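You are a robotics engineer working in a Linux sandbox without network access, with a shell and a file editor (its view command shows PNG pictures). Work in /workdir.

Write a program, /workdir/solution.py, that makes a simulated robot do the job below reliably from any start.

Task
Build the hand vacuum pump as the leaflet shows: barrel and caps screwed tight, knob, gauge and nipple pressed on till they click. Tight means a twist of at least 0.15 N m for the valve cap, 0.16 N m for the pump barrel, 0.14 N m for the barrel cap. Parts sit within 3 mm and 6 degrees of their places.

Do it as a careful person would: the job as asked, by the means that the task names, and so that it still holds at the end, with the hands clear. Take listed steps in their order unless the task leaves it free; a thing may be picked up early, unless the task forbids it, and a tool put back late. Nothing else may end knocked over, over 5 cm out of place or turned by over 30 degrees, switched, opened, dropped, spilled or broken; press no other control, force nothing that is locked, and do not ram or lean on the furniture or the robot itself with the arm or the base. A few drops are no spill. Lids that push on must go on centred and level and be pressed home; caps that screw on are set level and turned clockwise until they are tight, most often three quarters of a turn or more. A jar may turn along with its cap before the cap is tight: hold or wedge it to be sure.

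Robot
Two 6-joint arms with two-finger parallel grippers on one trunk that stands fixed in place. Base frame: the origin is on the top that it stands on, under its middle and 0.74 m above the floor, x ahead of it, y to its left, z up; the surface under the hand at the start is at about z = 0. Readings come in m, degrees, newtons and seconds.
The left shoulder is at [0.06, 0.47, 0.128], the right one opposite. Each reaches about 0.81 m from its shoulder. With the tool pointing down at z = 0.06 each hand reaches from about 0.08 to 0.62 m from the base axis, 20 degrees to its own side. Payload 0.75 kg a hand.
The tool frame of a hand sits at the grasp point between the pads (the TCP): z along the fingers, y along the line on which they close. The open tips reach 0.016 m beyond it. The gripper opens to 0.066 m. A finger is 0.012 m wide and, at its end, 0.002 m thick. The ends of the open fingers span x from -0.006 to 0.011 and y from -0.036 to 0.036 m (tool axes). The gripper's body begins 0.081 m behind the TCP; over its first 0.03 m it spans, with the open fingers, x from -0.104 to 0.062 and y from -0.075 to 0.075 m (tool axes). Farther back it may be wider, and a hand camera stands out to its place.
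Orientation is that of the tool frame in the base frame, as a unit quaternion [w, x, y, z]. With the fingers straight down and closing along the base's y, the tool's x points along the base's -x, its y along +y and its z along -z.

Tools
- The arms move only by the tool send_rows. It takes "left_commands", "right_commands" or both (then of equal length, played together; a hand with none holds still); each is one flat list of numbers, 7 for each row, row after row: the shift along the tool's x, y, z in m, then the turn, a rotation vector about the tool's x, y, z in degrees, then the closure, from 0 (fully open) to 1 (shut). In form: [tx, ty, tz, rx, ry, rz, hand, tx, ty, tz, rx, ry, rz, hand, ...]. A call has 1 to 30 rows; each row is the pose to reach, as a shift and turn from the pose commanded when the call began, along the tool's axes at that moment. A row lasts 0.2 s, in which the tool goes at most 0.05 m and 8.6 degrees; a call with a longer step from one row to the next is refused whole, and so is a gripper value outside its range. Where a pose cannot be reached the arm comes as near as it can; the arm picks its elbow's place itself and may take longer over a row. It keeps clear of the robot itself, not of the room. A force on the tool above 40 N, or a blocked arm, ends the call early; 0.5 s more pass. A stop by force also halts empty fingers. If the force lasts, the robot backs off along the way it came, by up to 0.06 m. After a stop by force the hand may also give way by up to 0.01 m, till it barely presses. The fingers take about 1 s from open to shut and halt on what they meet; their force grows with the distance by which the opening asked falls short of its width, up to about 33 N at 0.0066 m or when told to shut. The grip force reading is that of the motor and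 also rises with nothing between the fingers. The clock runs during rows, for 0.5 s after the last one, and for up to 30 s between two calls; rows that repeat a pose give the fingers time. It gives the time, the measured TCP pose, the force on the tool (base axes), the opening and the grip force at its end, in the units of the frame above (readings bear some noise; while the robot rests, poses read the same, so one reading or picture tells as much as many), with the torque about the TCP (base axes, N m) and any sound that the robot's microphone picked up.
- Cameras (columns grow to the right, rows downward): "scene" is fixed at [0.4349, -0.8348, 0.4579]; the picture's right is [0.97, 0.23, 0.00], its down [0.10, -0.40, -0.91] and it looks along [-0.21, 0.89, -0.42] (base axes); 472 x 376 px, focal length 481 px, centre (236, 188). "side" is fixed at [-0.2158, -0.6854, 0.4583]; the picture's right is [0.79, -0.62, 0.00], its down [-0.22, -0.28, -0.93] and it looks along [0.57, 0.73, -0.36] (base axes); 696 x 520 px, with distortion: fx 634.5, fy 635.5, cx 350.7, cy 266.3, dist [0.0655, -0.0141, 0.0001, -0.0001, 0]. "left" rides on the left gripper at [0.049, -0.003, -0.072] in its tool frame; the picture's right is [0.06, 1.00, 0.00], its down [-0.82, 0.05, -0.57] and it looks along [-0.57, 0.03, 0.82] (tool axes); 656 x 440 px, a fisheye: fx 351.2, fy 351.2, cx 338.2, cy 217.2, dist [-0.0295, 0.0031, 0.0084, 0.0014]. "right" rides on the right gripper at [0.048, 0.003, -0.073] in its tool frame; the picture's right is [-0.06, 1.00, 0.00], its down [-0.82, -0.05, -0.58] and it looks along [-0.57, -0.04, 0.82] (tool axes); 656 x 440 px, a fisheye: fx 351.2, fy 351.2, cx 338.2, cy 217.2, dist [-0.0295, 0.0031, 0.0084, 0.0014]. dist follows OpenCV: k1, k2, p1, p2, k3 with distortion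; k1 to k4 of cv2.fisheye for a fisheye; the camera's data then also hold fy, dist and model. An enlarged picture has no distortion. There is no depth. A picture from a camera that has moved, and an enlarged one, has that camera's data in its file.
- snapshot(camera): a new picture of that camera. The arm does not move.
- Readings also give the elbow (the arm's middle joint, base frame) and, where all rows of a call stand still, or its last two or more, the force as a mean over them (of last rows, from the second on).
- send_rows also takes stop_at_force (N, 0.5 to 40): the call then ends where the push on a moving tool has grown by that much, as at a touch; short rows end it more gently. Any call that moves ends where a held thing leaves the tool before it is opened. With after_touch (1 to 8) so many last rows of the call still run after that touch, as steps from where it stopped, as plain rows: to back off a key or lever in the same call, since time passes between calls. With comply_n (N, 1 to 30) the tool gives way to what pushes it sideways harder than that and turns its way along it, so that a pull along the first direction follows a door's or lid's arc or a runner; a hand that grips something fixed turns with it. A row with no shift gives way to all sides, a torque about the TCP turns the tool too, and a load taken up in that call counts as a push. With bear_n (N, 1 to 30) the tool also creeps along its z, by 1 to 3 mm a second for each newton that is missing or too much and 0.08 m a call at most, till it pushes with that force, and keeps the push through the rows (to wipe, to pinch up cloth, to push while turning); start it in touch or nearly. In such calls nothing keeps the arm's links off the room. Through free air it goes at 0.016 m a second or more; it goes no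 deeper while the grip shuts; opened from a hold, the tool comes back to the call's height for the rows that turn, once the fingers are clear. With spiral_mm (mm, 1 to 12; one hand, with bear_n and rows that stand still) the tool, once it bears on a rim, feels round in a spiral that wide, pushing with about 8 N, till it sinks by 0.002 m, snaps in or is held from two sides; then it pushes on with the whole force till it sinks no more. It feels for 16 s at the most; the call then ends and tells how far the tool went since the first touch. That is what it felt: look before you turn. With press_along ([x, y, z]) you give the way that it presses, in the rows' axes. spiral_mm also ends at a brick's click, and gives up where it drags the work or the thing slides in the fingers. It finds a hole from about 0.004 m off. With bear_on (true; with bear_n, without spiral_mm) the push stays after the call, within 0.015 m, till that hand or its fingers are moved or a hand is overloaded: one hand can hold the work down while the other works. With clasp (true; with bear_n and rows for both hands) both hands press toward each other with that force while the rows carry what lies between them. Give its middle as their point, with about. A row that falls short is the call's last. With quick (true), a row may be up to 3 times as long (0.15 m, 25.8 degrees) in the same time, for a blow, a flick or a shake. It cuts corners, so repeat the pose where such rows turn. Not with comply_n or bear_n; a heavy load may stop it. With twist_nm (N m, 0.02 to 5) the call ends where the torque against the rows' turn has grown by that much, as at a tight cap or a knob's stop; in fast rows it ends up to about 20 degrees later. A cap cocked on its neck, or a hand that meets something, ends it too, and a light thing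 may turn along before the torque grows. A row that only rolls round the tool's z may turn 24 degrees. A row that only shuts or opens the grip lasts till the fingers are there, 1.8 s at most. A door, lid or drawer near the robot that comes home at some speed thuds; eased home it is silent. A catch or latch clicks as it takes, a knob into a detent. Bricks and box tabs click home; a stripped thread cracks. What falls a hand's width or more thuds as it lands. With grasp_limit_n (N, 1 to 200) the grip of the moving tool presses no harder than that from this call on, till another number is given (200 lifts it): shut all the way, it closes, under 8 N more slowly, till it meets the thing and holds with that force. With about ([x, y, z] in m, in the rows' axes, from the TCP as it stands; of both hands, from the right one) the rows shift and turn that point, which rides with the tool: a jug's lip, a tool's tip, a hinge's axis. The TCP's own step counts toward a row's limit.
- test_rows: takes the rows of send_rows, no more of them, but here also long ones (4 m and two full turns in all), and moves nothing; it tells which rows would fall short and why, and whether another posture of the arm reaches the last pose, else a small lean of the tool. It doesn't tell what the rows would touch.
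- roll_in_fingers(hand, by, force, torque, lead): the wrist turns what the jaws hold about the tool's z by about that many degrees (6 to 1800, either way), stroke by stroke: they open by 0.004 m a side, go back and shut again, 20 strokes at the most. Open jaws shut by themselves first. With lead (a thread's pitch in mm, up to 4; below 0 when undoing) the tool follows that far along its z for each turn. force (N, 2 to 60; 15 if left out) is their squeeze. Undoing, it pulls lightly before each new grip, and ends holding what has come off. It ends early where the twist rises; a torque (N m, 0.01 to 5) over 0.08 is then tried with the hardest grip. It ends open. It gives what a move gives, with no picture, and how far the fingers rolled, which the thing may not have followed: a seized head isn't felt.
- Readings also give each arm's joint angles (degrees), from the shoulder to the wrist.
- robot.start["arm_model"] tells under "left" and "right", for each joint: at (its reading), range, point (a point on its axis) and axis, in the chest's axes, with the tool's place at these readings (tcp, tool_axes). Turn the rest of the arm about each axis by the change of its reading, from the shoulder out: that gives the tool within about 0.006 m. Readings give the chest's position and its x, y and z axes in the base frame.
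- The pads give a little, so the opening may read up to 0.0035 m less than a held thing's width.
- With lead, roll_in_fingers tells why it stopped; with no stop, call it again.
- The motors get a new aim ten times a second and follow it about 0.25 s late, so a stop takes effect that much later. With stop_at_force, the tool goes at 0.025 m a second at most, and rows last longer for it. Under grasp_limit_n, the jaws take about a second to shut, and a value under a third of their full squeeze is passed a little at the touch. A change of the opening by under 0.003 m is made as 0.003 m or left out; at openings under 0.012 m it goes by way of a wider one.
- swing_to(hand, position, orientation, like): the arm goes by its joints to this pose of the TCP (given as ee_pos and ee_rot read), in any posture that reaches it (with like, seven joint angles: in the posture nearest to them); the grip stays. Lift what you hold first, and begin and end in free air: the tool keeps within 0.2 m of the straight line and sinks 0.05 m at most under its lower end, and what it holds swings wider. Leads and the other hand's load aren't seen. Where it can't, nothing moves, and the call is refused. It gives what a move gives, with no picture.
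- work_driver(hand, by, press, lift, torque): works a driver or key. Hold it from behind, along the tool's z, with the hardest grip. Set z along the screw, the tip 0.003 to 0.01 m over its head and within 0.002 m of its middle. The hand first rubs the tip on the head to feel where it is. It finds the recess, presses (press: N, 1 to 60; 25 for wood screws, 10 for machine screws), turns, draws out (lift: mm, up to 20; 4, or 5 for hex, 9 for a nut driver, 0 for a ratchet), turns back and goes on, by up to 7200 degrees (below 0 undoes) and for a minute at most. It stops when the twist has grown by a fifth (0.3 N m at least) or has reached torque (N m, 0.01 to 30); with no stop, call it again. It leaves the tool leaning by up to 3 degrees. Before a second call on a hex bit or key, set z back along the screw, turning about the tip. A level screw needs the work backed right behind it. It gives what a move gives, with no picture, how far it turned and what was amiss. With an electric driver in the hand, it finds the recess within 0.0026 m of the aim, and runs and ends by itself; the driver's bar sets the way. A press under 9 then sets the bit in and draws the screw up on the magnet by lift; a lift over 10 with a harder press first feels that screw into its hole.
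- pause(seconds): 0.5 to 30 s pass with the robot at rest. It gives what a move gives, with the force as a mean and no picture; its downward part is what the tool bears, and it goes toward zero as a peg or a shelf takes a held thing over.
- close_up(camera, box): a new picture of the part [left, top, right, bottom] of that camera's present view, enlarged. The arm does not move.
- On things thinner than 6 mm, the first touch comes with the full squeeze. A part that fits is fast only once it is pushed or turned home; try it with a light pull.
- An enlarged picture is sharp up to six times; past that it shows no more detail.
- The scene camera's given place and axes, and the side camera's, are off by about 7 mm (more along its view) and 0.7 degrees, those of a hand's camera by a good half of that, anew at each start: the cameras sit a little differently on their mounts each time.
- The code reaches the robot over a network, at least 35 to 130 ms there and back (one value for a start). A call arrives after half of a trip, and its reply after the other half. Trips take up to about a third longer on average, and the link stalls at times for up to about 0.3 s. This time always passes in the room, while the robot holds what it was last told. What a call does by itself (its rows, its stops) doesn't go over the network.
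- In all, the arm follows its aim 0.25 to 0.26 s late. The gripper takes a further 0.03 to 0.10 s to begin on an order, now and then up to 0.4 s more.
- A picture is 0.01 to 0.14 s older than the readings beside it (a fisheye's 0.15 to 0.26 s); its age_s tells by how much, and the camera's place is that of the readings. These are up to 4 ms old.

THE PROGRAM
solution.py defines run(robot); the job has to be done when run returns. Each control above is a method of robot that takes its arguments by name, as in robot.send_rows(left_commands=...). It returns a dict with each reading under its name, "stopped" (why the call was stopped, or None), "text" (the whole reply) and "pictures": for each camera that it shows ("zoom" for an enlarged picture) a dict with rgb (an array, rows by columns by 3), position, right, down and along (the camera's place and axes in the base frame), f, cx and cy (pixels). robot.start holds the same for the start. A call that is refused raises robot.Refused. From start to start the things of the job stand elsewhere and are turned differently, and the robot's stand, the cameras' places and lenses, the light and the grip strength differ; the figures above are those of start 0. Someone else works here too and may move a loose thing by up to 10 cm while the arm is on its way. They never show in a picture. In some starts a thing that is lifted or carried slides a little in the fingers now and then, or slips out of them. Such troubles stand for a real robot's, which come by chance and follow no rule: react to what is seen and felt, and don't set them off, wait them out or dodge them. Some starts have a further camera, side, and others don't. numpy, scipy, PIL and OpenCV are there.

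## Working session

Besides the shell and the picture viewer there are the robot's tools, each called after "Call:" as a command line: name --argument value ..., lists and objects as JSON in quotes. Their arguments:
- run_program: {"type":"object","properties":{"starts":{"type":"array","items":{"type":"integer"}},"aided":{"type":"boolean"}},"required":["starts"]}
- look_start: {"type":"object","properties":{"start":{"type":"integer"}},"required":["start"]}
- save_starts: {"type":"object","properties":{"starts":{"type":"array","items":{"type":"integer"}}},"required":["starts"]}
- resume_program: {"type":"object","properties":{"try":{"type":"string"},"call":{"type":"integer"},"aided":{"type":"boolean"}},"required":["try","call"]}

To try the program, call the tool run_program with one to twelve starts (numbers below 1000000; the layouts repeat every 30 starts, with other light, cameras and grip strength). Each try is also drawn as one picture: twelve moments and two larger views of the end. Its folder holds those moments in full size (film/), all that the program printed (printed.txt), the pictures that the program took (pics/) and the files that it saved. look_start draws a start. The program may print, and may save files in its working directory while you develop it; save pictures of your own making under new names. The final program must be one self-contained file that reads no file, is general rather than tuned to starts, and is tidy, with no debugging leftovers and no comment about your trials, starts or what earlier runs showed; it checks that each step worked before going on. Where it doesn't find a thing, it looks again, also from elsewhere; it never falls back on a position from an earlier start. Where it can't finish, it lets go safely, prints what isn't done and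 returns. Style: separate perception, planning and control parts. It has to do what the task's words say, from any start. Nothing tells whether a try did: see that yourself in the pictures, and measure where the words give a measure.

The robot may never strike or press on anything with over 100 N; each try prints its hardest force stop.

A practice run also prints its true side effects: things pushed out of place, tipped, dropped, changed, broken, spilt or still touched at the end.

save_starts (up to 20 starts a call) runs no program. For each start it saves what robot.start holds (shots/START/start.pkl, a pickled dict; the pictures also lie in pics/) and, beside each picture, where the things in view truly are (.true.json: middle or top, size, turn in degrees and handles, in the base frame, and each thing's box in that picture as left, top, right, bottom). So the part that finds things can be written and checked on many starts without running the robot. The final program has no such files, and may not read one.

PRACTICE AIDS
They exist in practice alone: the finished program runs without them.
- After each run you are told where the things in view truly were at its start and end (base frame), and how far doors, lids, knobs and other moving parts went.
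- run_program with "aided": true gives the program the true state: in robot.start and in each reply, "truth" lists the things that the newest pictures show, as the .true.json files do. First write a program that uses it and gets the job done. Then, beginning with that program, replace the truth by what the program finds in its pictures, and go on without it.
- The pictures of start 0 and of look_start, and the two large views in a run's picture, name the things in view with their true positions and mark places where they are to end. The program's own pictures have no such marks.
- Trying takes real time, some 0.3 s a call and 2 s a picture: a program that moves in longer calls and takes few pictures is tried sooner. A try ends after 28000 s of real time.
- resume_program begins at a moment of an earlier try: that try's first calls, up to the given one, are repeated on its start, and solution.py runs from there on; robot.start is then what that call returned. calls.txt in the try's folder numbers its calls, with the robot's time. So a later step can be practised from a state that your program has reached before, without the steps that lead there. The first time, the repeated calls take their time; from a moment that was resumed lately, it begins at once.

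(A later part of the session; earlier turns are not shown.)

Call:
run_program --starts '[40,38]' --aided true

```text
start 40: the program ran to its end; ended at 1284 s after 814 calls; force stops 0; side effects: none; picture: runs/026_start40/film.png
truly, at the start (base frame, m): pump foot middle [0.344, -0.006, 0.018], turned -7.0 degrees; air filter middle [0.267, 0.214, 0.017], turned -90.0 degrees; inlet valve middle [0.355, 0.213, 0.017], turned -90.0 degrees; outlet valve middle [0.443, 0.213, 0.017], turned -90.0 degrees; piston spring middle [0.27, -0.182, 0.025], turned -90.0 degrees; piston middle [0.446, -0.182, 0.041], turned -90.0 degrees; valve cap middle [0.326, 0.462, 0.015], turned -173.0 degrees; valve cap middle [0.356, 0.309, 0.019], turned -90.0 degrees; pump barrel middle [0.446, -0.278, 0.049], turned -90.0 degrees; barrel cap middle [0.358, -0.278, 0.014], turned -90.0 degrees; pump knob middle [0.358, -0.182, 0.021], turned -90.0 degrees; vacuum gauge middle [0.27, -0.278, 0.019], turned -90.0 degrees; hose nipple middle [0.444, 0.309, 0.021], turned -90.0 degrees; pump barrel tray middle [0.37, -0.23, 0.006], turned -90.0 degrees; pump valve tray middle [0.368, 0.261, 0.006], turned -90.0 degrees; hand pump leaflet middle [0.627, 0.31, 0.133], turned -90.0 degrees
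truly, at the end (base frame, m): pump foot middle [0.347, -0.043, 0.018], turned -11.0 degrees; air filter middle [0.35, -0.025, 0.033], turned -136.0 degrees; inlet valve middle [0.284, -0.007, 0.031], turned -78.0 degrees; outlet valve middle [0.418, -0.034, 0.031], turned -144.0 degrees; piston spring middle [0.35, -0.025, 0.055], turned -103.0 degrees; piston middle [0.329, -0.042, 0.117], turned -64.0 degrees; valve cap middle [0.418, -0.034, 0.034], turned 84.0 degrees; valve cap middle [0.285, -0.007, 0.034], turned -114.0 degrees; pump barrel middle [0.351, -0.024, 0.064], turned 42.0 degrees; barrel cap middle [0.319, 0.11, 0.01], turned 23.0 degrees; pump knob middle [0.399, -0.265, 0.022], turned 141.0 degrees; vacuum gauge middle [0.379, -0.087, 0.039], turned 156.0 degrees; hose nipple middle [0.302, -0.072, 0.042], turned 166.0 degrees; dishcloth middle [0.323, -0.57, 0.018], its own corners [[0.313, -0.483, 0.003], [0.255, -0.606, 0.001], [0.365, -0.666, 0.001], [0.408, -0.456, 0.001]], 29% lying open; pump valve tray middle [0.368, 0.261, 0.006], turned -90.0 degrees; pump barrel tray middle [0.37, -0.231, 0.006], turned -90.0 degrees

start 38: the program ran to its end; ended at 579 s after 315 calls; force stops 0; side effects: none; picture: runs/026_start38/film.png
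truly, at the start (base frame, m): pump foot middle [0.287, 0.008, 0.018], turned -159.0 degrees; air filter middle [0.22, 0.192, 0.017], turned -90.0 degrees; inlet valve middle [0.308, 0.192, 0.017], turned -90.0 degrees; outlet valve middle [0.396, 0.192, 0.017], turned -90.0 degrees; piston spring middle [0.22, -0.232, 0.025], turned -90.0 degrees; piston middle [0.396, -0.232, 0.041], turned -90.0 degrees; valve cap middle [0.212, 0.262, 0.019], turned 93.0 degrees; valve cap middle [0.308, 0.288, 0.019], turned -90.0 degrees; pump barrel middle [0.396, -0.328, 0.049], turned -90.0 degrees; barrel cap middle [0.308, -0.328, 0.014], turned -90.0 degrees; pump knob middle [0.308, -0.232, 0.021], turned -90.0 degrees; vacuum gauge middle [0.22, -0.328, 0.019], turned -90.0 degrees; hose nipple middle [0.396, 0.288, 0.021], turned -90.0 degrees; pump valve tray middle [0.32, 0.24, 0.006], turned -90.0 degrees; pump barrel tray middle [0.32, -0.28, 0.006], turned -90.0 degrees; hand pump leaflet middle [0.577, 0.26, 0.133], turned -90.0 degrees
truly, at the end (base frame, m): pump foot middle [0.264, 0.054, 0.018], turned -129.0 degrees; air filter middle [0.212, 0.231, 0.017], turned -94.0 degrees; inlet valve middle [0.324, 0.093, 0.031], turned -159.0 degrees; outlet valve middle [0.24, -0.013, 0.031], turned -23.0 degrees; piston spring middle [0.22, -0.232, 0.025], turned -90.0 degrees; piston middle [0.396, -0.232, 0.041], turned -90.0 degrees; valve cap middle [0.325, 0.093, 0.034], turned -55.0 degrees; valve cap middle [0.307, 0.322, 0.019], turned -94.0 degrees; pump barrel middle [0.396, -0.328, 0.049], turned -90.0 degrees; barrel cap middle [0.308, -0.328, 0.014], turned -90.0 degrees; pump knob middle [0.308, -0.232, 0.021], turned -90.0 degrees; vacuum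 gauge middle [0.22, -0.328, 0.019], turned -90.0 degrees; hose nipple middle [0.395, 0.315, 0.021], turned -95.0 degrees; pump valve tray middle [0.315, 0.275, 0.006], turned -95.0 degrees; dishcloth middle [0.272, -0.621, 0.018], its own corners [[0.263, -0.533, 0.003], [0.205, -0.656, 0.001], [0.315, -0.716, 0.001], [0.358, -0.507, 0.001]], 29% lying open; pump barrel tray middle [0.32, -0.28, 0.006], turned -90.0 degrees
CRASH
```

```bash
cd /workdir; cat > dev/sum.sh <<'E'
# usage: sum.sh run start [from to] [extra pattern]
f=$(ls -d /workdir/runs/*$1_start$2)/notes.txt
awk -v a=${3:-0} -v b=${4:-99999} '{n=substr($1,2)+0; if (n>=a && n<=b) print}' $f | grep -E "PLAN|CHECK|TROUBLE|seated|SCREW|NOT SEEN|surprise ([2-9][0-9]|[0-9]{3})|Error|Trouble|END|spiral z|UNDONE${5:+|$5}" | sed -E 's/ +/ /g; s/\[ /[/g; s/(\.[0-9])[0-9]([] ])/\1\2/g' | cut -c1-${W:-135}
E
sed -i 's/ | sed -E .*| cut/ | sed -E '"'"'s\/ +\/ \/g; s\/\\[ \/[\/g'"'"' | cut/' dev/sum.sh; sh dev/sum.sh 26 38 0 9999 "stroke|tighten"
```

```text
[63] PLAN inlet valve left cost 0.3 pitch 0 take -48 give -147 None
[87] seated inlet valve 18.5 rest 18.0
[91] foot left support 0.56 n 600 miss [-0.11 -0.62 1.91] [0.01 -0.08 -0.07] surprise 27
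[92] CHECK inlet valve match 0.88 [-0.14 0.26 -0.72] tilt 0.2 TRUE inlet valve [-2.00 2.00 -1.00] z 18 tilt 0
[92] PLAN outlet valve left cost 0.2 pitch 0 take -40 give -2 None
[106] foot left support 0.65 n 432 miss [-0.08 2.11 -0.03] [0.38 -0.17 -0.01] surprise 24
[116] seated outlet valve 18.0 rest 18.0
[121] CHECK outlet valve match 0.95 [-0.01 -0.33 -0.16] tilt 0.8 TRUE outlet valve [-2.00 0.00 -0.00] z 18 tilt 0
[121] PLAN valve cap left cost 0.2 pitch 0 take -54 give -157 None
[136] foot left support 0.65 n 558 miss [-0.72 2.13 -0.35] [0.14 0.13 -0.07] surprise 32
[139] foot left support 0.61 n 549 miss [0.73 -0.88 -1.41] [-0.14 0.02 -0.09] surprise 20
[146] seated valve cap 28.0 rest 27.8
[150] foot left support 0.65 n 595 miss [-0.38 -1.10 1.66] [0.00 0.00 -0.01] surprise 28
[151] CHECK valve cap match 0.73 [-1.25 -1.15 -4.41] tilt 4.9 TRUE valve cap [-3.00 1.00 -1.00] z 24 tilt 0
[151] SCREW left cost 0.6 [0.00 92.88 -207.12 -57.12]
[162] stroke 299 twist -0.16 idle 0.11 w 30.1 [0.18 -0.14 -1.96] None
[167] stroke 598 twist -0.15 idle 0.11 w 30.1 [0.20 -0.52 -1.03] None
[172] stroke 898 twist -0.14 idle 0.18 w 30.1 [-0.40 -0.13 1.14] None
[176] stroke 1131 twist 0.17 idle 0.10 w 30.1 [-0.10 -0.13 1.72] stopped in row 27 (left hand): the torque grew by the amount asked; th
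[177] tighten -141 -0.31
[178] tighten -145 -0.34
[179] tighten -147 -0.40
[180] tighten -150 -0.46
[181] tighten -154 -0.43
[182] tighten -156 -0.50
[183] tighten -159 -0.52
[184] tighten -162 -0.53
[185] tighten -165 -0.53
[186] tighten -168 -0.52
[187] stroke 1169 twist -0.38 idle 0.10 w 25.9 [9.79 -1.94 1.65] None
[191] stroke 1176 twist 0.32 idle 0.16 w 29.4 [-0.93 -4.02 0.42] stopped in row 3 (left hand): the torque grew by the amount asked; the
[192] tighten 85 -0.52
[193] tighten 82 -0.41
[194] tighten 79 -0.47
[195] tighten 75 -0.20
[196] tighten 72 -0.19
[197] tighten 69 -0.25
[198] tighten 66 -0.18
[199] tighten 63 -0.45
[200] tighten 61 -0.60
[201] tighten 58 -0.67
[202] stroke 1199 twist 0.10 idle 0.16 w 0.0 [-16.61 -10.52 0.25] stopped in row 4 (left hand): the held thing left the tool; the comma
[203] tighten 31 -0.13
[204] tighten 27 -0.13
[205] tighten 25 -0.21
[206] tighten 22 -0.17
[207] tighten 19 -0.18
[208] tighten 16 -0.19
[209] tighten 13 -0.25
[210] tighten 9 -0.20
[211] tighten 7 -0.26
[212] tighten 4 -0.28
[213] stroke 1411 twist -0.11 idle 0.16 w 0.0 [-21.56 -10.24 -1.45] None
[218] stroke 1711 twist -0.19 idle 0.55 w 0.0 [12.74 -5.02 7.09] None
[223] stroke 2009 twist -0.10 idle 0.15 w 0.0 [-9.43 -6.47 -2.72] None
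[228] stroke 2308 twist -0.12 idle 0.10 w 0.0 [-3.37 -1.05 -0.89] None
[233] stroke 2607 twist -0.11 idle 0.12 w 0.0 [0.48 0.37 -0.94] None
[239] FOOT NOT SEEN
[240] CHECK valve cap match -0.01 [0.27 0.03 0.50] tilt 0.6 TRUE valve cap [19.00 -32.00 1.00] z 20 tilt 0
[240] TROUBLE the valve cap didn't get tight
[240] SCREW left cost 0.6 [0.00 92.88 -207.12 -57.12]
[243] foot left support 0.60 n 499 miss [11.58 -23.78 -1.96] [-0.17 -0.27 13.40] surprise 10062
[251] stroke 1 twist 0.23 idle 0.10 w 30.4 [1.19 -1.42 0.08] stopped in row 3 (left hand): the torque grew by the amount asked; the com
[252] tighten 90 -0.59
[253] tighten 87 -0.62
[254] tighten 84 -0.65
[255] tighten 81 -0.62
[256] tighten 78 -0.61
[257] tighten 75 -0.43
[258] tighten 72 -0.47
[259] tighten 69 -0.53
[260] tighten 66 -0.47
[261] tighten 63 -0.61
[262] stroke 40 twist 0.15 idle 0.10 w 0.0 [-15.57 -10.35 -0.03] stopped in row 6 (left hand): the held thing left the tool; the comman
[263] tighten 20 -0.10
[264] tighten 18 -0.18
[265] tighten 15 -0.12
[266] tighten 12 -0.13
[267] tighten 9 -0.24
[268] tighten 6 -0.15
[269] tighten 3 -0.15
[270] tighten -1 -0.12
[271] tighten -3 -0.17
[272] tighten -6 -0.18
[273] stroke 241 twist -0.22 idle 0.10 w 0.0 [-18.24 1.29 -0.77] None
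[278] stroke 542 twist -0.14 idle 0.41 w 0.0 [-14.76 -3.65 -0.84] None
[283] stroke 842 twist -0.11 idle 0.13 w 0.0 [1.48 5.15 -5.69] None
[288] stroke 1142 twist -0.11 idle 0.08 w 0.0 [-0.09 3.93 -5.55] None
[293] stroke 1441 twist -0.11 idle 0.16 w 0.0 [-0.16 2.95 -3.72] None
[298] stroke 1741 twist -0.10 idle 0.12 w 0.0 [0.37 1.36 -0.88] None
[303] stroke 2041 twist -0.15 idle 0.14 w 0.0 [-1.11 1.07 -1.75] None
[308] stroke 2341 twist -0.11 idle 0.08 w 0.0 [-0.98 -0.63 -0.93] None
[314] FOOT NOT SEEN
[315] CHECK valve cap match -0.01 [0.04 0.17 -0.62] tilt 0.9 TRUE valve cap [9.00 -46.00 0.00] z 20 tilt 0
[315] TROUBLE the valve cap didn't get tight
 raise Trouble(f"the {part.name} didn't get tight")
<run_path>.Trouble: the valve cap didn't get tight
[315] END real 546 s, cpu 25 s, sim 579.1
```

```bash
cd /workdir; sh dev/sum.sh 26 40 0 9999 "lowered|press" | grep -v "^\S* foot" | cut -c1-125;  sh dev/sum.sh 26 40 0 9999 "stroke" | grep "stopped" | head -5 | cut -c1-80
```

```text
[61] PLAN inlet valve left cost 0.1 pitch 0 take -41 give -23 None
[85] lowered inlet valve 18.6 rest 18.0
[85] seated inlet valve 18.6 rest 18.0
[90] CHECK inlet valve match 0.96 [-0.51 -0.26 -0.20] tilt 0.4 TRUE inlet valve [3.00 1.00 -0.00] z 18 tilt 0
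[90] PLAN outlet valve left cost 0.4 pitch 8 take -34 give -72 None
[114] lowered outlet valve 17.8 rest 18.0
[114] seated outlet valve 17.8 rest 18.0
[119] CHECK outlet valve match 0.91 [-0.39 -0.13 0.32] tilt 0.4 TRUE outlet valve [3.00 1.00 0.00] z 18 tilt 0
[119] PLAN valve cap left cost 0.0 pitch 0 take -28 give -23 None
[144] lowered valve cap 26.4 rest 27.8
[144] seated valve cap 26.4 rest 27.8
[149] CHECK valve cap match 0.88 [0.57 -0.21 -3.50] tilt 0.9 TRUE valve cap [3.00 -0.00 -0.00] z 24 tilt 0
[149] SCREW left cost 0.6 [0.00 86.53 -213.47 -63.47]
[215] FOOT NOT SEEN
[216] CHECK valve cap match -0.01 [0.59 -0.04 0.10] tilt 0.7 TRUE valve cap [9.00 44.00 1.00] z 20 tilt 0
[216] TROUBLE the valve cap didn't get tight
[216] SCREW left cost 0.6 [0.00 86.53 -213.47 -63.47]
[234] CHECK valve cap match 0.86 [0.65 -0.50 -0.60] tilt 1.2 TRUE valve cap [3.00 0.00 0.00] z 20 tilt 0
[234] PLAN valve cap left cost 0.2 pitch 8 take -1 give -53 None
[258] lowered valve cap 28.5 rest 27.8
[258] seated valve cap 28.5 rest 27.8
[263] CHECK valve cap match 0.89 [1.07 -1.79 -0.94] tilt 14.6 TRUE valve cap [3.00 2.00 0.00] z 20 tilt 25
[263] SCREW left cost 2.0 [8.00 16.86 -123.14 -53.14]
[323] CHECK valve cap match 0.89 [0.74 -0.42 -0.76] tilt 0.8 TRUE valve cap [3.00 1.00 -0.00] z 20 tilt 0
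[323] PLAN air filter left cost 0.2 pitch 8 take -51 give -80 None
[347] lowered air filter 29.6 rest 23.7
[348] press 8 z 55.4 F [2.00 -3.80 5.40] []
[349] press 8 z 52.3 F [0.50 -5.20 6.90] []
[349] seated air filter 22.6 rest 23.7
[354] CHECK air filter match 0.97 [-0.34 0.73 -1.32] tilt 0.5 TRUE air filter [3.00 1.00 0.00] z 22 tilt 1
[354] PLAN piston spring right cost 0.2 pitch 0 take 55 give 58 None
[380] lowered piston spring 39.0 rest 34.0
[381] press 8 z 61.0 F [8.00 13.90 5.50] []
[381] seated piston spring 34.5 rest 34.0
[386] CHECK piston spring match 0.89 [-0.61 -2.16 -0.31] tilt 0.7 TRUE piston spring [2.00 0.00 -1.00] z 34 tilt 0
[386] PLAN pump barrel right cost 0.2 pitch 8 take 27 give 58 None
[417] lowered pump barrel 22.1 rest 24.0
[417] seated pump barrel 22.1 rest 24.0
[422] CHECK pump barrel match 0.78 [0.60 1.42 -1.49] tilt 0.9 TRUE pump barrel [4.00 2.00 -1.00] z 24 tilt 0
[422] SCREW right cost 0.8 [0.00 208.31 -91.69 58.31]
[481] CHECK pump barrel match 0.88 [0.26 1.14 -1.45] tilt 0.6 TRUE pump barrel [3.00 3.00 -1.00] z 18 tilt 0
[481] PLAN piston right cost 0.3 pitch 8 take 37 give 58 None
[506] lowered piston 105.1 rest 76.0
[507] press 18 z 153.3 F [3.60 6.50 14.90] []
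[508] press 18 z 150.5 F [6.20 9.50 16.60] []
[509] press 18 z 148.2 F [4.70 8.40 17.80] []
[509] seated piston 96.9 rest 76.0
[518] lowered piston 107.3 rest 76.0
[519] spiral z 151.3 F [-3.80 -0.70 8.90] []
[520] press 18 z 147.7 F [4.50 12.70 23.30] []
[521] press 18 z 144.7 F [4.80 15.50 23.90] []
[522] press 18 z 142.1 F [4.80 15.70 23.00] []
[522] seated piston 92.8 rest 76.0
[532] lowered piston 99.5 rest 76.0
[533] press 18 z 145.6 F [-5.40 -5.40 13.60] []
[534] press 18 z 139.8 F [-3.60 -2.30 14.70] []
[535] press 18 z 125.4 F [-1.00 -2.00 9.00] []
[535] seated piston 74.1 rest 76.0
[540] CHECK piston match -0.02 [-0.30 -0.45 -0.52] tilt 1.1 TRUE piston [18.00 23.00 -4.00] z 87 tilt 79
[540] PLAN barrel cap right cost 0.3 pitch 8 take 33 give 58 None
[566] lowered barrel cap 114.8 rest 102.3
[567] spiral z 130.1 F [-1.50 -3.20 -2.10] []
[567] seated barrel cap 107.3 rest 102.3
[575] lowered barrel cap 143.1 rest 102.3
[576] spiral z 135.6 F [6.20 9.80 13.50] []
[576] seated barrel cap 112.9 rest 102.3
[589] lowered barrel cap 110.0 rest 102.3
[590] spiral z 128.0 F [-2.80 -5.20 11.10] []
[591] press 8 z 126.2 F [3.40 6.80 19.60] []
[591] seated barrel cap 103.4 rest 102.3
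[596] CHECK barrel cap match 0.25 [5.89 6.47 -3.89] tilt 5.9 TRUE barrel cap [1.00 -3.00 -5.00] z 77 tilt 54
[596] SCREW right cost 1.0 [0.00 208.10 -91.90 58.10]
[699] FOOT NOT SEEN
[700] CHECK barrel cap match 0.03 [2.50 0.26 -2.29] tilt 3.4 TRUE piston [24.00 7.00 -13.00] z 86 tilt 76
[700] PLAN pump knob right cost 0.3 pitch 8 take 45 give 58 None
[725] lowered pump knob 139.8 rest 139.5
[725] seated pump knob 139.8 rest 139.5
[726] press 12 z 154.8 F [2.40 1.30 3.20] []
[727] press 18 z 152.0 F [0.50 -0.80 12.70] []
[728] press 24 z 151.9 F [0.30 0.00 18.60] []
[729] press 30 z 151.7 F [5.90 8.00 29.90] []
[734] CHECK pump knob match -0.00 [0.15 0.01 0.48] tilt 1.0 TRUE piston [32.00 -3.00 37.00] z 85 tilt 76
[734] PLAN hose nipple left cost 1.3 pitch -25 take -72 give -176 None
[759] lowered hose nipple 31.5 rest 25.0
[760] press 8 z 48.3 F [3.70 -15.90 5.10] []
[760] seated hose nipple 24.5 rest 25.0
[761] press 12 z 48.1 F [0.70 -3.00 11.50] []
[762] press 18 z 47.8 F [-0.50 -3.80 18.20] []
[763] press 24 z 46.4 F [3.50 -9.60 22.40] ['snap']
[768] CHECK hose nipple match 0.96 [1.28 -0.50 -1.70] tilt 1.9 TRUE hose nipple [4.00 2.00 -2.00] z 24 tilt 0
[768] PLAN vacuum gauge right cost 1.1 pitch -25 take 43 give -80 None
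[793] lowered vacuum gauge 38.4 rest 25.0
[794] spiral z 61.8 F [0.10 -0.40 0.80] []
[795] press 8 z 61.8 F [3.00 0.40 13.70] []
[796] press 8 z 61.7 F [2.00 0.50 12.50] []
[797] press 8 z 61.7 F [2.70 -1.80 15.50] []
[797] seated vacuum gauge 29.6 rest 25.0
[805] lowered vacuum gauge 38.9 rest 25.0
[806] spiral z 56.2 F [0.30 -1.10 0.50] []
[806] seated vacuum gauge 24.8 rest 25.0
[807] press 12 z 55.0 F [2.30 0.40 16.10] []
[808] press 18 z 54.4 F [0.70 -2.70 23.30] ['snap']
[813] CHECK vacuum gauge match 0.97 [0.90 0.69 -0.19] tilt 3.3 TRUE vacuum gauge [2.00 2.00 -0.00] z 24 tilt 0
[814] END real 1614 s, cpu 54 s, sim 1284.2
[174] stroke 1091 twist 0.22 idle 0.10 w 30.1 [-0.05 0.08 -1.77] stopped in row 
[185] stroke 1163 twist 0.09 idle 0.10 w 0.0 [14.23 -0.19 -0.42] stopped in row 
[227] stroke 3 twist 0.45 idle 0.11 w 31.1 [0.03 0.50 -0.96] stopped in row 3 (l
[302] stroke 1085 twist 0.24 idle 0.08 w 30.6 [-0.21 -0.59 -1.27] stopped in row
[316] stroke 1088 twist 0.40 idle 0.07 w 31.3 [-0.16 -0.02 -1.30] stopped in row
```

```bash
cd /workdir; wc -l src/* dev/*.py; cat src/g_job.py
```

```text
    97 src/a_geometry.py
   295 src/b_shapes.py
   127 src/c_robot.py
   378 src/d_perception.py
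   218 src/e_planning.py
   141 src/f_control.py
   326 src/g_job.py
    16 dev/a1.py
    15 dev/a2.py
    14 dev/a3.py
    32 dev/an.py
    15 dev/b1.py
    41 dev/b2.py
    21 dev/b3.py
    55 dev/b4.py
    41 dev/b5.py
    12 dev/b6.py
    40 dev/b7.py
    14 dev/b8.py
    17 dev/b9.py
    10 dev/build.py
    23 dev/c1.py
    33 dev/c2.py
    17 dev/e1.py
    36 dev/e2.py
    19 dev/e3.py
    40 dev/e4.py
    40 dev/exp_base.py
    51 dev/harness.py
    15 dev/k1.py
    13 dev/k2.py
    24 dev/kin.py
    13 dev/load.py
    17 dev/montage.py
    10 dev/mv.py
    12 dev/p0.py
    25 dev/p1.py
     8 dev/p2.py
     9 dev/plot.py
     9 dev/r1.py
    12 dev/r2.py
    19 dev/t1.py
     6 dev/t2.py
    18 dev/t3.py
    31 dev/t4.py
    16 dev/t5.py
    13 dev/t6.py
    17 dev/t7.py
    16 dev/truth.py
   172 dev/vis0.py
    14 dev/x1.py
    12 dev/x2.py
    15 dev/x3.py
    21 dev/x4.py
    26 dev/x5.py
    19 dev/x6.py
    21 dev/x7.py
    18 dev/x8.py
   152 dev/x_base.py
     1 dev/x_model10.py
    11 dev/y1.py
    10 dev/y2.py
     8 dev/z1.py
    15 dev/z2.py
    12 dev/z3.py
    42 dev/z4.py
    14 dev/z5.py
     6 dev/z6.py
    10 dev/z7.py
  3086 total
# ======================================================================================
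# The job
# ======================================================================================

GOOD_MATCH = 0.55
STANDING = spread_of((6, 6, 2.5), (0.5, 0.5, 0.01))
IN_THE_FINGERS = spread_of((3, 1.5, 3), (0.5, 4, 0.01))
AT_ITS_SITE = spread_of(3, (4, 4, 0.01))
LEAD = 2 * MM / (360 * DEG)     # of the threads
TIGHT = 0.38                    # N m at the wrist, of which its own friction takes about 0.1


class Builder:
    def __init__(self, robot):
        self.chains = {side: Chain(robot.start, side) for side in SIDES}
        self.calibration = Calibration(self.chains)
        self.scene = Scene(self.calibration)
        self.arms = {side: Arm(robot, side, self.calibration) for side in SIDES}
        self.lenses = {side: self.arms[side].view(robot.start["pictures"][side]) for side in SIDES}
        self.parked = set()

    # ---- Travel

    def travel(self, arm, goal):
        points = hand_points(arm.opening)
        points = np.vstack([points, arm.load.hull()]) if arm.load else points
        route = plan_route(arm.chain, arm.tool, goal, points, self.scene.surroundings())
        stop = arm.follow(route)
        note('move', arm.side, goal[:3, 3] / MM, 'az %.0f' % (azimuth_of(goal) / DEG), len(route), (arm.tool - goal)[:3, 3] / MM)  #DEV
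        if stop or norm((arm.tool - goal)[:3, 3]) > 25 * MM:
            raise Trouble(f"the {arm.side} arm didn't get where it was sent")

    def park(self, arm):
        if arm not in self.parked:
            self.travel(arm, pose((0.28, 0.45 * arm.chain.outward, 0.26), hand_axes(0, 0)))
            self.parked.add(arm)

    def move(self, arm, goal):
        """Takes an arm through free air, with the other one out of its way."""
        for other in self.arms.values():
            if other is not arm:
                self.park(other)
        self.parked.discard(arm)
        self.travel(arm, goal)

    # ---- Looking

    def sweep(self, arm):
        """Views of the arm's half of the table."""
        outward = arm.chain.outward
        for y in (0.04, 0.15, 0.26, 0.37, 0.48):
            self.move(arm, pose((0.28, y * outward, 0.23), hand_axes(-outward * np.pi / 2, -8 * DEG)))
            yield arm.look()

    def see_foot(self, view, blockers=(), search=True):
        """Updates the calibration from the foot in this view, wherever it stands; tells if it was seen."""
        foot, prior = self.scene.foot, 4 * self.calibration.doubt(view) + spread_of(2, 0.3)
        fits = []
        if self.calibration.knows_foot:
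            fits.append(fit_outline(view, foot, self.calibration.foot, prior, (8, 4, 2, 1, 0.5), blockers))
        if search and not any(fit.support > 0.4 for fit in fits):
            note('foot lost', [(round(f.support, 2), f.length) for f in fits])  #DEV
            fits += [fit_outline(view, foot, guess, prior + spread_of((20, 20, 0), (0, 0, 10)),
                                 (20, 12, 8, 4, 2, 1, 0.5), blockers) for guess in search_foot(view)]
        fits = [fit for fit in fits if fit.support > 0.4 and fit.length > 150]
        if fits:
            self.calibration.update(view, max(fits, key=lambda fit: fit.support))
        else: note('FOOT NOT SEEN')  #DEV
        return bool(fits)

    def find_foot(self):
        if not any(self.see_foot(view) for side in ("right", "left") for view in self.sweep(self.arms[side])):
            raise Trouble("the pump's foot wasn't found")

    def calibrate(self, arm):
        """Looks at the foot with the wrist in several postures."""
        for turn, pitch in ((-135, 0), (-70, -12), (0, 25), (0, -15), (70, 12), (135, 0)):
            tool = plan_lookout(arm.chain, self.lenses[arm.side], apply(self.calibration.foot, Foot.SPREAD),
                                [turn * DEG], pitch * DEG, (0.15, 0.2, 0.25), self.scene.surroundings())
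            if tool is not None:
                self.move(arm, tool)
                self.see_foot(arm.look())
            else: note('no lookout', turn, pitch)  #DEV
        c = self.calibration; note('state', arm.side, c.offsets(arm.side) / DEG, c.state[c.MOUNT[arm.side]][:3] / MM, c.state[c.MOUNT[arm.side]][3:] / DEG, 'foot', c.state[24:26] / MM, c.state[26] / DEG)  #DEV

    def spot_parts(self, arm, view):
        """Seeks the missing parts in a view, and looks closely at each likely place."""
        ground = Ground(view, 3 * MM, MM)
        candidates = [(score, part, place) for part in self.scene.missing()
                      for score, place in search_body(ground, part.shape, [pose()])[:8] if score > 0.38]
        for score, part, place in sorted(candidates, key=lambda candidate: -candidate[0]):
            if part in self.scene.missing() and not self.scene.is_taken(Body(part.shape, place)):
                body, match = arm.examine(view, part.shape, place, STANDING, self.scene.bodies())
                note('candidate', part.name, 'score %.2f match %.2f' % (score, match), body.pose[:3, 3] / MM, nearest_truth(body))  #DEV
                if match > GOOD_MATCH + 0.1:
                    self.scene.add(part, place)

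    def search(self, arm):
        for view in self.sweep(arm) if self.scene.missing() else ():
            self.spot_parts(arm, view)
            if not self.scene.missing():
                break

    def survey(self):
        self.find_foot()
        for side in ("right", "left"):
            self.calibrate(self.arms[side])
            self.search(self.arms[side])
        self.scene.front = max([item.pose[0, 3] + 0.03 for item in self.scene.items], default=self.scene.front)

    def locate(self, part):
        for side in SIDES * 2:
            if not self.scene.found(part):
                self.search(self.arms[side])
        if not self.scene.found(part):
            raise Trouble(f"the {part.name} wasn't found")
        return min(self.scene.found(part), key=lambda item: norm(item.middle - self.calibration.foot[:3, 3]))

    def confirm(self, arm, item):
        """Measures anew where an item stands."""
        view = arm.look()
        _, place = Ground(view, item.pose[2, 3], MM).best_near(item.shape, item.pose)
        body, match = arm.examine(view, item.shape, place, STANDING, self.scene.bodies(item))
        note('confirm', item.part.name, 'match %.2f' % match, (body.pose - item.pose)[:3, 3] / MM, body.pose[:3, 3] / MM)  #DEV
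        if match < GOOD_MATCH:
            item.lost = True
            self.spot_parts(arm, view)
            raise Trouble(f"the {item.part.name} wasn't where it had been")
        item.pose = pose(body.pose[:3, 3])

    def take_bearings(self, arm):
        """Measures where the foot stands and how the load sits in the fingers."""
        load = arm.load
        if arm.opening < load.part.grip_width - 6 * MM:
            arm.load = None
            self.scene.wanted.append(load.part)
            raise Trouble(f"the {load.part.name} slipped out of the fingers")
        view = arm.look()
        self.see_foot(view, [Body(load.shape, view.tool @ load.pose)])
        body, match = arm.examine(view, load.shape, view.tool @ load.pose, IN_THE_FINGERS)
        change = motion_vector(inv(view.tool @ load.pose) @ body.pose); note('in hand', load.part.name, 'match %.2f' % match, change[:3] / MM, change[3:5] / DEG)  #DEV
        if match > GOOD_MATCH:
            load.pose = inv(view.tool) @ body.pose

    # ---- Handling

    def pick(self, arm, item, pitch, azimuth):
        part = item.part

        def grip():
            return grip_poses(part, item.pose[:3, 3], azimuth, pitch)[0]

        arm.set_opening(part.opening)
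        self.move(arm, backed(grip(), way_out(part, pitch) + 30 * MM))
        self.confirm(arm, item)
        arm.glide(backed(grip(), way_out(part, pitch) + 8 * MM))
        self.confirm(arm, item)
        arm.approach(grip())
        arm.shut()
        note('gripped', part.name, '%.1f' % (arm.opening / MM))  #DEV
        if not -5 * MM < arm.opening - part.grip_width < 2 * MM:
            item.lost = True
            self.withdraw(arm, part)
            raise Trouble(f"the {part.name} wasn't gripped")
        self.scene.items.remove(item)
        self.scene.wanted.remove(part)
        self.scene.stands.append(item.pose[:3, 3])
        held = inv(arm.tool) @ pose(item.pose[:3, 3], rotation(UP * azimuth))
        arm.load = Item(part.shape, pose(held[:3, 3] * [1, 0, 1], hand_axes(0, pitch_of(arm.tool)).T), part)
        arm.glide(raised(arm.tool, 25 * MM))

    def withdraw(self, arm, part):
        """Opens the fingers and backs them away from a part."""
        arm.relax()
        arm.set_opening(part.opening)
        arm.load = None
        arm.glide(backed(arm.tool, way_out(part, pitch_of(arm.tool)) + 25 * MM), step=7 * MM)

    def lower(self, arm, bottom, heights):
        """Lowers the load through heights over a pose till something bears it.  Gives the height reached."""
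        for height in heights:
            goal = raised(bottom, height) @ inv(arm.load.pose)
            arm.glide(goal, free=False)
            if (arm.tool - goal)[2, 3] > 4 * MM:
                break
        return (arm.tool @ arm.load.pose - bottom)[2, 3]

    def set_down(self, arm, stand, azimuth):
        part, bottom = arm.load.part, pose(stand, rotation(UP * azimuth))
        self.move(arm, backed(raised(bottom, 8 * MM) @ inv(arm.load.pose), 30 * MM))
        self.take_bearings(arm)
        self.lower(arm, bottom, np.array([12, 5, 0, -4, -8]) * MM)
        self.scene.wanted.append(part)
        self.scene.add(part, pose((arm.tool @ arm.load.pose)[:3, 3]))
        self.withdraw(arm, part)

    def insert(self, arm, step, azimuth):
        """Brings the load to its site and lowers it till it rests there."""
        def aim(height):
            return self.scene.site(step, height, azimuth) @ inv(arm.load.pose)

        def height_now():
            return (arm.tool @ arm.load.pose)[2, 3]

        self.move(arm, backed(aim(step.clear + 8 * MM), 30 * MM))
        self.take_bearings(arm)
        for _ in range(3):
            arm.glide(aim(step.clear + 10 * MM))
            self.take_bearings(arm)
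            for height in np.array([5, 2]) * MM:
                arm.glide(aim(step.clear + height))
            heights = [*np.arange(step.clear - 3 * MM, step.rim + 4 * MM, -8 * MM), step.rim + 2 * MM,
                       *np.arange(step.rim - 3 * MM, step.rest, -6 * MM), step.rest - 3 * MM]
            self.lower(arm, self.scene.site(step, 0, azimuth), heights)
            note('lowered', step.part.name, '%.1f' % (height_now() / MM), 'rest', step.rest / MM)  #DEV
            force = 18 if step.fastening == "push" else 8
            if height_now() > step.rim - 1.7 * MM:
                arm.feel_around(8)
            for _ in range(3):
                if step.rest + 1.8 * MM < height_now() < step.rim - 1.7 * MM:
                    arm.press(force)
            note('seated', step.part.name, '%.1f' % (height_now() / MM), 'rest', step.rest / MM)  #DEV
            if height_now() < step.rest + 2 * MM:
                return
            arm.glide(raised(arm.tool, step.clear + 10 * MM - height_now()), free=False)
        raise Trouble(f"the {step.part.name} didn't go into its place")

    def check_site(self, arm, step, height):
        """Measures how far a part sits from its place."""
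        view, wanted = arm.look(), self.scene.site(step, height)
        self.see_foot(view, [Body(step.part.shape, wanted)], search=False)
        wanted = self.scene.site(step, height)
        blockers = [body for body in self.scene.bodies() if body.shape is not step.part.shape
                    and (step.fastening in ("set", "push") or norm((body.pose - wanted)[:2, 3]) > MM)]
        body, match = arm.examine(view, step.part.shape, wanted, AT_ITS_SITE, blockers)
        note('CHECK', step.part.name, 'match %.2f' % match, (body.pose - wanted)[:3, 3] / MM, 'tilt %.1f' % (tilt_of(body.pose) / DEG), nearest_truth(body))  #DEV

    def place(self, step):
        while True:
            item = self.locate(step.part)
            transfer = plan_transfer(self.chains, self.lenses, step, item, self.scene)
            note('PLAN', step.part.name, transfer.side, 'cost %.1f pitch %.0f take %.0f give %.0f' % (transfer.cost, transfer.pitch / DEG, transfer.take / DEG, transfer.give / DEG), transfer.stand)  #DEV
            arm = self.arms[transfer.side]
            self.pick(arm, item, transfer.pitch, transfer.take)
            if transfer.stand is None:
                break
            self.set_down(arm, transfer.stand, transfer.give)
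        arm.sounds.clear()
        self.insert(arm, step, transfer.give)
        for force in (12, 18, 24, 30) if step.fastening == "click" else ():
            if not any("snap" in sound for sound in arm.sounds):
                arm.press(force)
        self.withdraw(arm, step.part)
        self.check_site(arm, step, step.home if step.fastening == "click" else step.rest)

    def screw(self, step):
        plan = plan_screwing(self.chains, step, self.scene)
        note('SCREW', plan.side, 'cost %.1f' % plan.cost, np.array([plan.pitch, plan.first, plan.last, plan.entry]) / DEG)  #DEV
        arm, part, turned = self.arms[plan.side], step.part, 0.0

        def grips(first, last, spacing, lead=0.0):
            azimuths = np.linspace(first, last, int(abs(last - first) / spacing) + 2)[1:]
            heights = np.maximum(step.home, step.rest - LEAD * turned - lead * (first - azimuths))
            return list(grip_poses(part, self.scene.site(step, 0)[:3, 3] + heights[:, None] * UP, azimuths, plan.pitch))

        def azimuth_now():
            middle = (plan.first + plan.last) / 2
            return middle + wrapped(azimuth_of(arm.tool) - middle)

        arm.set_opening(part.opening)
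        self.move(arm, backed(grips(plan.entry, plan.entry, 1)[0], way_out(part, plan.pitch) + 25 * MM))
        self.see_foot(arm.look())
        arm.approach(grips(plan.entry, plan.entry, 1)[0])
        swing, stroke = (20 * DEG, 10 * DEG) if plan.pitch == 0 else (8 * DEG, 8 * DEG)
        tight = False
        while not tight and turned < 6.5 * 360 * DEG:
            arm.follow(grips(azimuth_now(), plan.first, swing))
            idle = arm.twist  #DEV
            arm.shut()
            while not tight and azimuth_now() > plan.last + 8 * DEG:
                start = azimuth_now()
                stop = arm.follow(grips(start, plan.last, stroke, LEAD), free=False, twist_nm=0.12)
                turned += start - azimuth_now()
                note('  stroke', '%.0f' % (turned / DEG), 'twist %.2f idle %.2f' % (arm.twist, idle), 'w %.1f' % (arm.opening / MM), (arm.tool - grips(azimuth_now(), azimuth_now(), 1)[0])[:3, 3] / MM, stop)  #DEV
                if not stop:
                    break
                for tool in grips(azimuth_now(), max(plan.last - 4 * DEG, azimuth_now() - 30 * DEG), 3 * DEG):
                    tight = arm.twist > TIGHT
                    if tight:
                        break
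                    arm.follow([tool], free=False)
                    note('    tighten %.0f %.2f' % (azimuth_now() / DEG, arm.twist))  #DEV
            arm.set_opening(part.opening)
        arm.follow(grips(azimuth_now(), plan.entry, swing))
        self.withdraw(arm, part)
        self.check_site(arm, step, step.home)
        if not tight:
            raise Trouble(f"the {part.name} didn't get tight")

    def persist(self, action, *arguments, attempts=4):
        for attempt in range(attempts):
            try:
                return action(*arguments)
            except Trouble as trouble:
                note('TROUBLE', trouble)  #DEV
                if attempt == attempts - 1 or any(arm.load for arm in self.arms.values()):
                    raise

    def build(self, step):
        self.persist(self.place, step)
        foot, body = self.scene.foot, Body(step.part.shape, pose(step.site + UP * step.rest))
        foot.loose_bodies.append(body)
        if step.fastening == "screw":
            self.persist(self.screw, step, attempts=2)
        if step.fastening in ("screw", "click"):
            foot.loose_bodies.remove(body)
            foot.bodies.append(Body(body.shape, pose(step.site + UP * step.home)))


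def run(robot):
    builder = Builder(robot)
    builder.survey()
    for step in STEPS:
        builder.build(step)
    for arm in builder.arms.values():
        builder.park(arm)
```

```bash
cd /workdir; cat src/f_control.py
```

```text
# ======================================================================================
# Control
# ======================================================================================

class Arm:
    """Moves one arm.  Tool poses are the true ones; only the rows are in the frame of the readings."""
    SLACK = np.array([0.33, 0.62, 0.42, 0.1, 0.1, 0.22]) * DEG      # how far friction holds each joint back
    STIFFNESS = np.array([265, 265, 227, 60, 60, 10.4])             # N m per radian

    def __init__(self, robot, side, calibration):
        self.robot, self.side, self.calibration = robot, side, calibration
        self.chain = calibration.chains[side]
        self.load = None        # the item in the fingers, with its pose in the tool frame
        self.sounds = []
        self.take_in(robot.start)
        self.command = self.read_tool
        self.closure = float(np.clip(1 - self.opening / FULL_OPENING, 0, 1))

    def take_in(self, reply):
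        w, x, y, z = reply[f"{self.side}_ee_rot"]
        self.read_tool = pose(reply[f"{self.side}_ee_pos"], Rotation.from_quat([x, y, z, w]).as_matrix())
        self.read_joints = self.chain.joints(self.read_tool)
        self.opening = reply[f"{self.side}_gripper_width"]
        self.twist = np.dot(reply[f"{self.side}_torque"], self.read_tool[:3, 2])
        self.force = np.array(reply[f"{self.side}_force"])  #DEV
        if reply.get("heard"):
            self.sounds.append(str(reply["heard"]))

    @property
    def joints(self):
        return self.read_joints + self.calibration.offsets(self.side)

    @property
    def tool(self):
        return self.chain.forward(self.joints)[0]

    def view(self, picture):
        return self.calibration.place(View(picture, self.side, self.read_joints, self.read_tool, self.opening))

    def look(self):
        return self.view(self.robot.snapshot(camera=self.side)["pictures"][self.side])

    def look_closely(self, view, points):
        """An enlarged picture of the part of the present view in which these points lie."""
        pixels = view.pixels(points)
        size = np.clip(1.25 * np.ptp(pixels, axis=0).max(), 110, view.size[1])
        corner = np.clip((pixels.min(0) + pixels.max(0) - size) / 2, 0, view.size - size)
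        box = [int(value) for value in (*corner, *(corner + size))]
        return self.view(self.robot.close_up(camera=self.side, box=box)["pictures"]["zoom"])

    def examine(self, view, shape, guess, prior, blockers=()):
        """Fits a round body near a guessed pose, in the view and then in an enlarged picture.
        Gives the body and how well it matches, from 0 to 1."""
        model = Body(shape, pose())
        rough = fit_outline(view, model, guess, prior, (5, 3.5, 2.2, 1.5), blockers)
        if not rough.length:
            return Body(shape, guess), 0.0
        close = self.look_closely(view, Body(shape, rough.pose).hull())
        fit = fit_outline(close, model, guess, prior, (2, 1.2, 0.7, 0.5), blockers, rough.pose)
        body = Body(shape, fit.pose)
        match = resemblance(close, body, blockers)
        trace('examine', view=close, pose=fit.pose, guess=guess, prior=prior, radius=shape.radius, height=shape.height, match=match, support=fit.support)  #DEV
        return body, match

    def send(self, commands, **options):
        """Plays poses as rows, in as many calls as it takes.  Gives the reason of a stop, or None."""
        rows = []
        for first, last in zip([self.command, *commands], commands):
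            shift, turn = np.split(motion_vector(inv(first) @ last), 2)
            only_rolls = norm(turn[:2]) < 0.1 * DEG and norm(shift) < 0.5 * MM
            count = int(max(norm(shift) / 0.045, norm(turn) / ((23 if only_rolls else 8.3) * DEG))) + 1
            rows += [between(first, last, (k + 1) / count) for k in range(count)]
        for batch in (rows[k:k + 30] for k in range(0, len(rows), 30)):
            steps = [motion_vector(inv(self.command) @ row) for row in batch]
            numbers = [float(value) for six in steps for value in (*six[:3], *six[3:] / DEG, self.closure)]
            try:
                reply = self.robot.send_rows(**{f"{self.side}_commands": numbers}, **options)
            except self.robot.Refused as refusal:
                raise Trouble(f"a move was refused: {refusal}")
            self.take_in(reply)
            self.command = self.read_tool if reply["stopped"] else batch[-1]
            if reply["stopped"]:
                return reply["stopped"]
        return None

    def follow(self, tools, free=True, push=0.0, **options):
        """Goes through poses, leading each joint by its slack and by what a push downward (N) bends it.
        In free air, what is left of the error corrects the belief about the commanded pose."""
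        path = np.vstack([self.joints, self.chain.joints(np.array(tools))])
        if abs(np.diff(path, axis=0)).max() > 90 * DEG:
            raise Trouble("the arm can't follow this path")
        lead = np.clip(np.diff(path, axis=0) * len(tools) / (0.04 * DEG), -1, 1) * self.SLACK
        bend = self.chain.forward(path[-1])[1][2] * -push / self.STIFFNESS
        commands = path[1:] + lead + bend - self.calibration.offsets(self.side)
        expected = self.read_joints
        for command in commands:
            expected = np.clip(expected, command - self.SLACK, command + self.SLACK)
        stop = self.send([self.chain.forward(command)[0] for command in commands], **options)
        if free and not stop:
            self.command = self.chain.forward(commands[-1] + 0.6 * (self.read_joints - expected))[0]
        return stop

    def glide(self, goal, step=4 * MM, **options):
        """Goes slowly and straight to a pose nearby."""
        start = self.tool
        shift, turn = np.split(motion_vector(inv(start) @ goal), 2)
        count = int(max(norm(shift), 0.1 * norm(turn)) / step) + 1
        stop = self.follow([between(start, goal, (k + 1) / count) for k in range(count)], **options)
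        note('   glide', self.side, (self.tool - goal)[:3, 3] / MM, rotation_vector(self.tool[:3, :3] @ goal[:3, :3].T) / DEG, 'z %.1f' % (self.tool[2, 3] / MM), 'F', self.force, stop or '')  #DEV
        return stop

    def approach(self, goal):
        """Goes along the fingers to a pose, in ever shorter steps, each of which mends the error of the last."""
        start = self.tool
        for distance in np.array([40, 20, 10, 4, 0]) * MM:
            if distance == 0 or distance < norm((start - goal)[:3, 3]) - 3 * MM:
                stop = self.glide(backed(goal, distance))
                if stop or norm((self.tool - backed(goal, distance))[:3, 3]) > 7 * MM:
                    self.glide(start, free=False)
                    raise Trouble("the fingers met something")

    def press(self, force):
        """Pushes straight down on what bears the hand."""
        self.follow([raised(self.tool, -0.5 * MM)], free=False, push=force)
        note('   press', force, 'z %.1f' % (self.tool[2, 3] / MM), 'F', self.force, self.sounds)  #DEV

    def feel_around(self, force):
        """Spirals on a rim till the load sinks into the hole."""
        down = [float(value) for value in -self.tool[2, :3]]
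        self.send([self.command] * 2, bear_n=force, press_along=down, spiral_mm=4)
        note('   spiral z %.1f' % (self.tool[2, 3] / MM), 'F', self.force, self.sounds)  #DEV

    def relax(self):
        self.glide(raised(self.tool, 0.5 * MM), free=False)

    def set_opening(self, opening):
        self.closure = float(np.clip(1 - opening / FULL_OPENING, 0, 1))
        self.send([self.command])

    def shut(self):
        self.set_opening(0)
```

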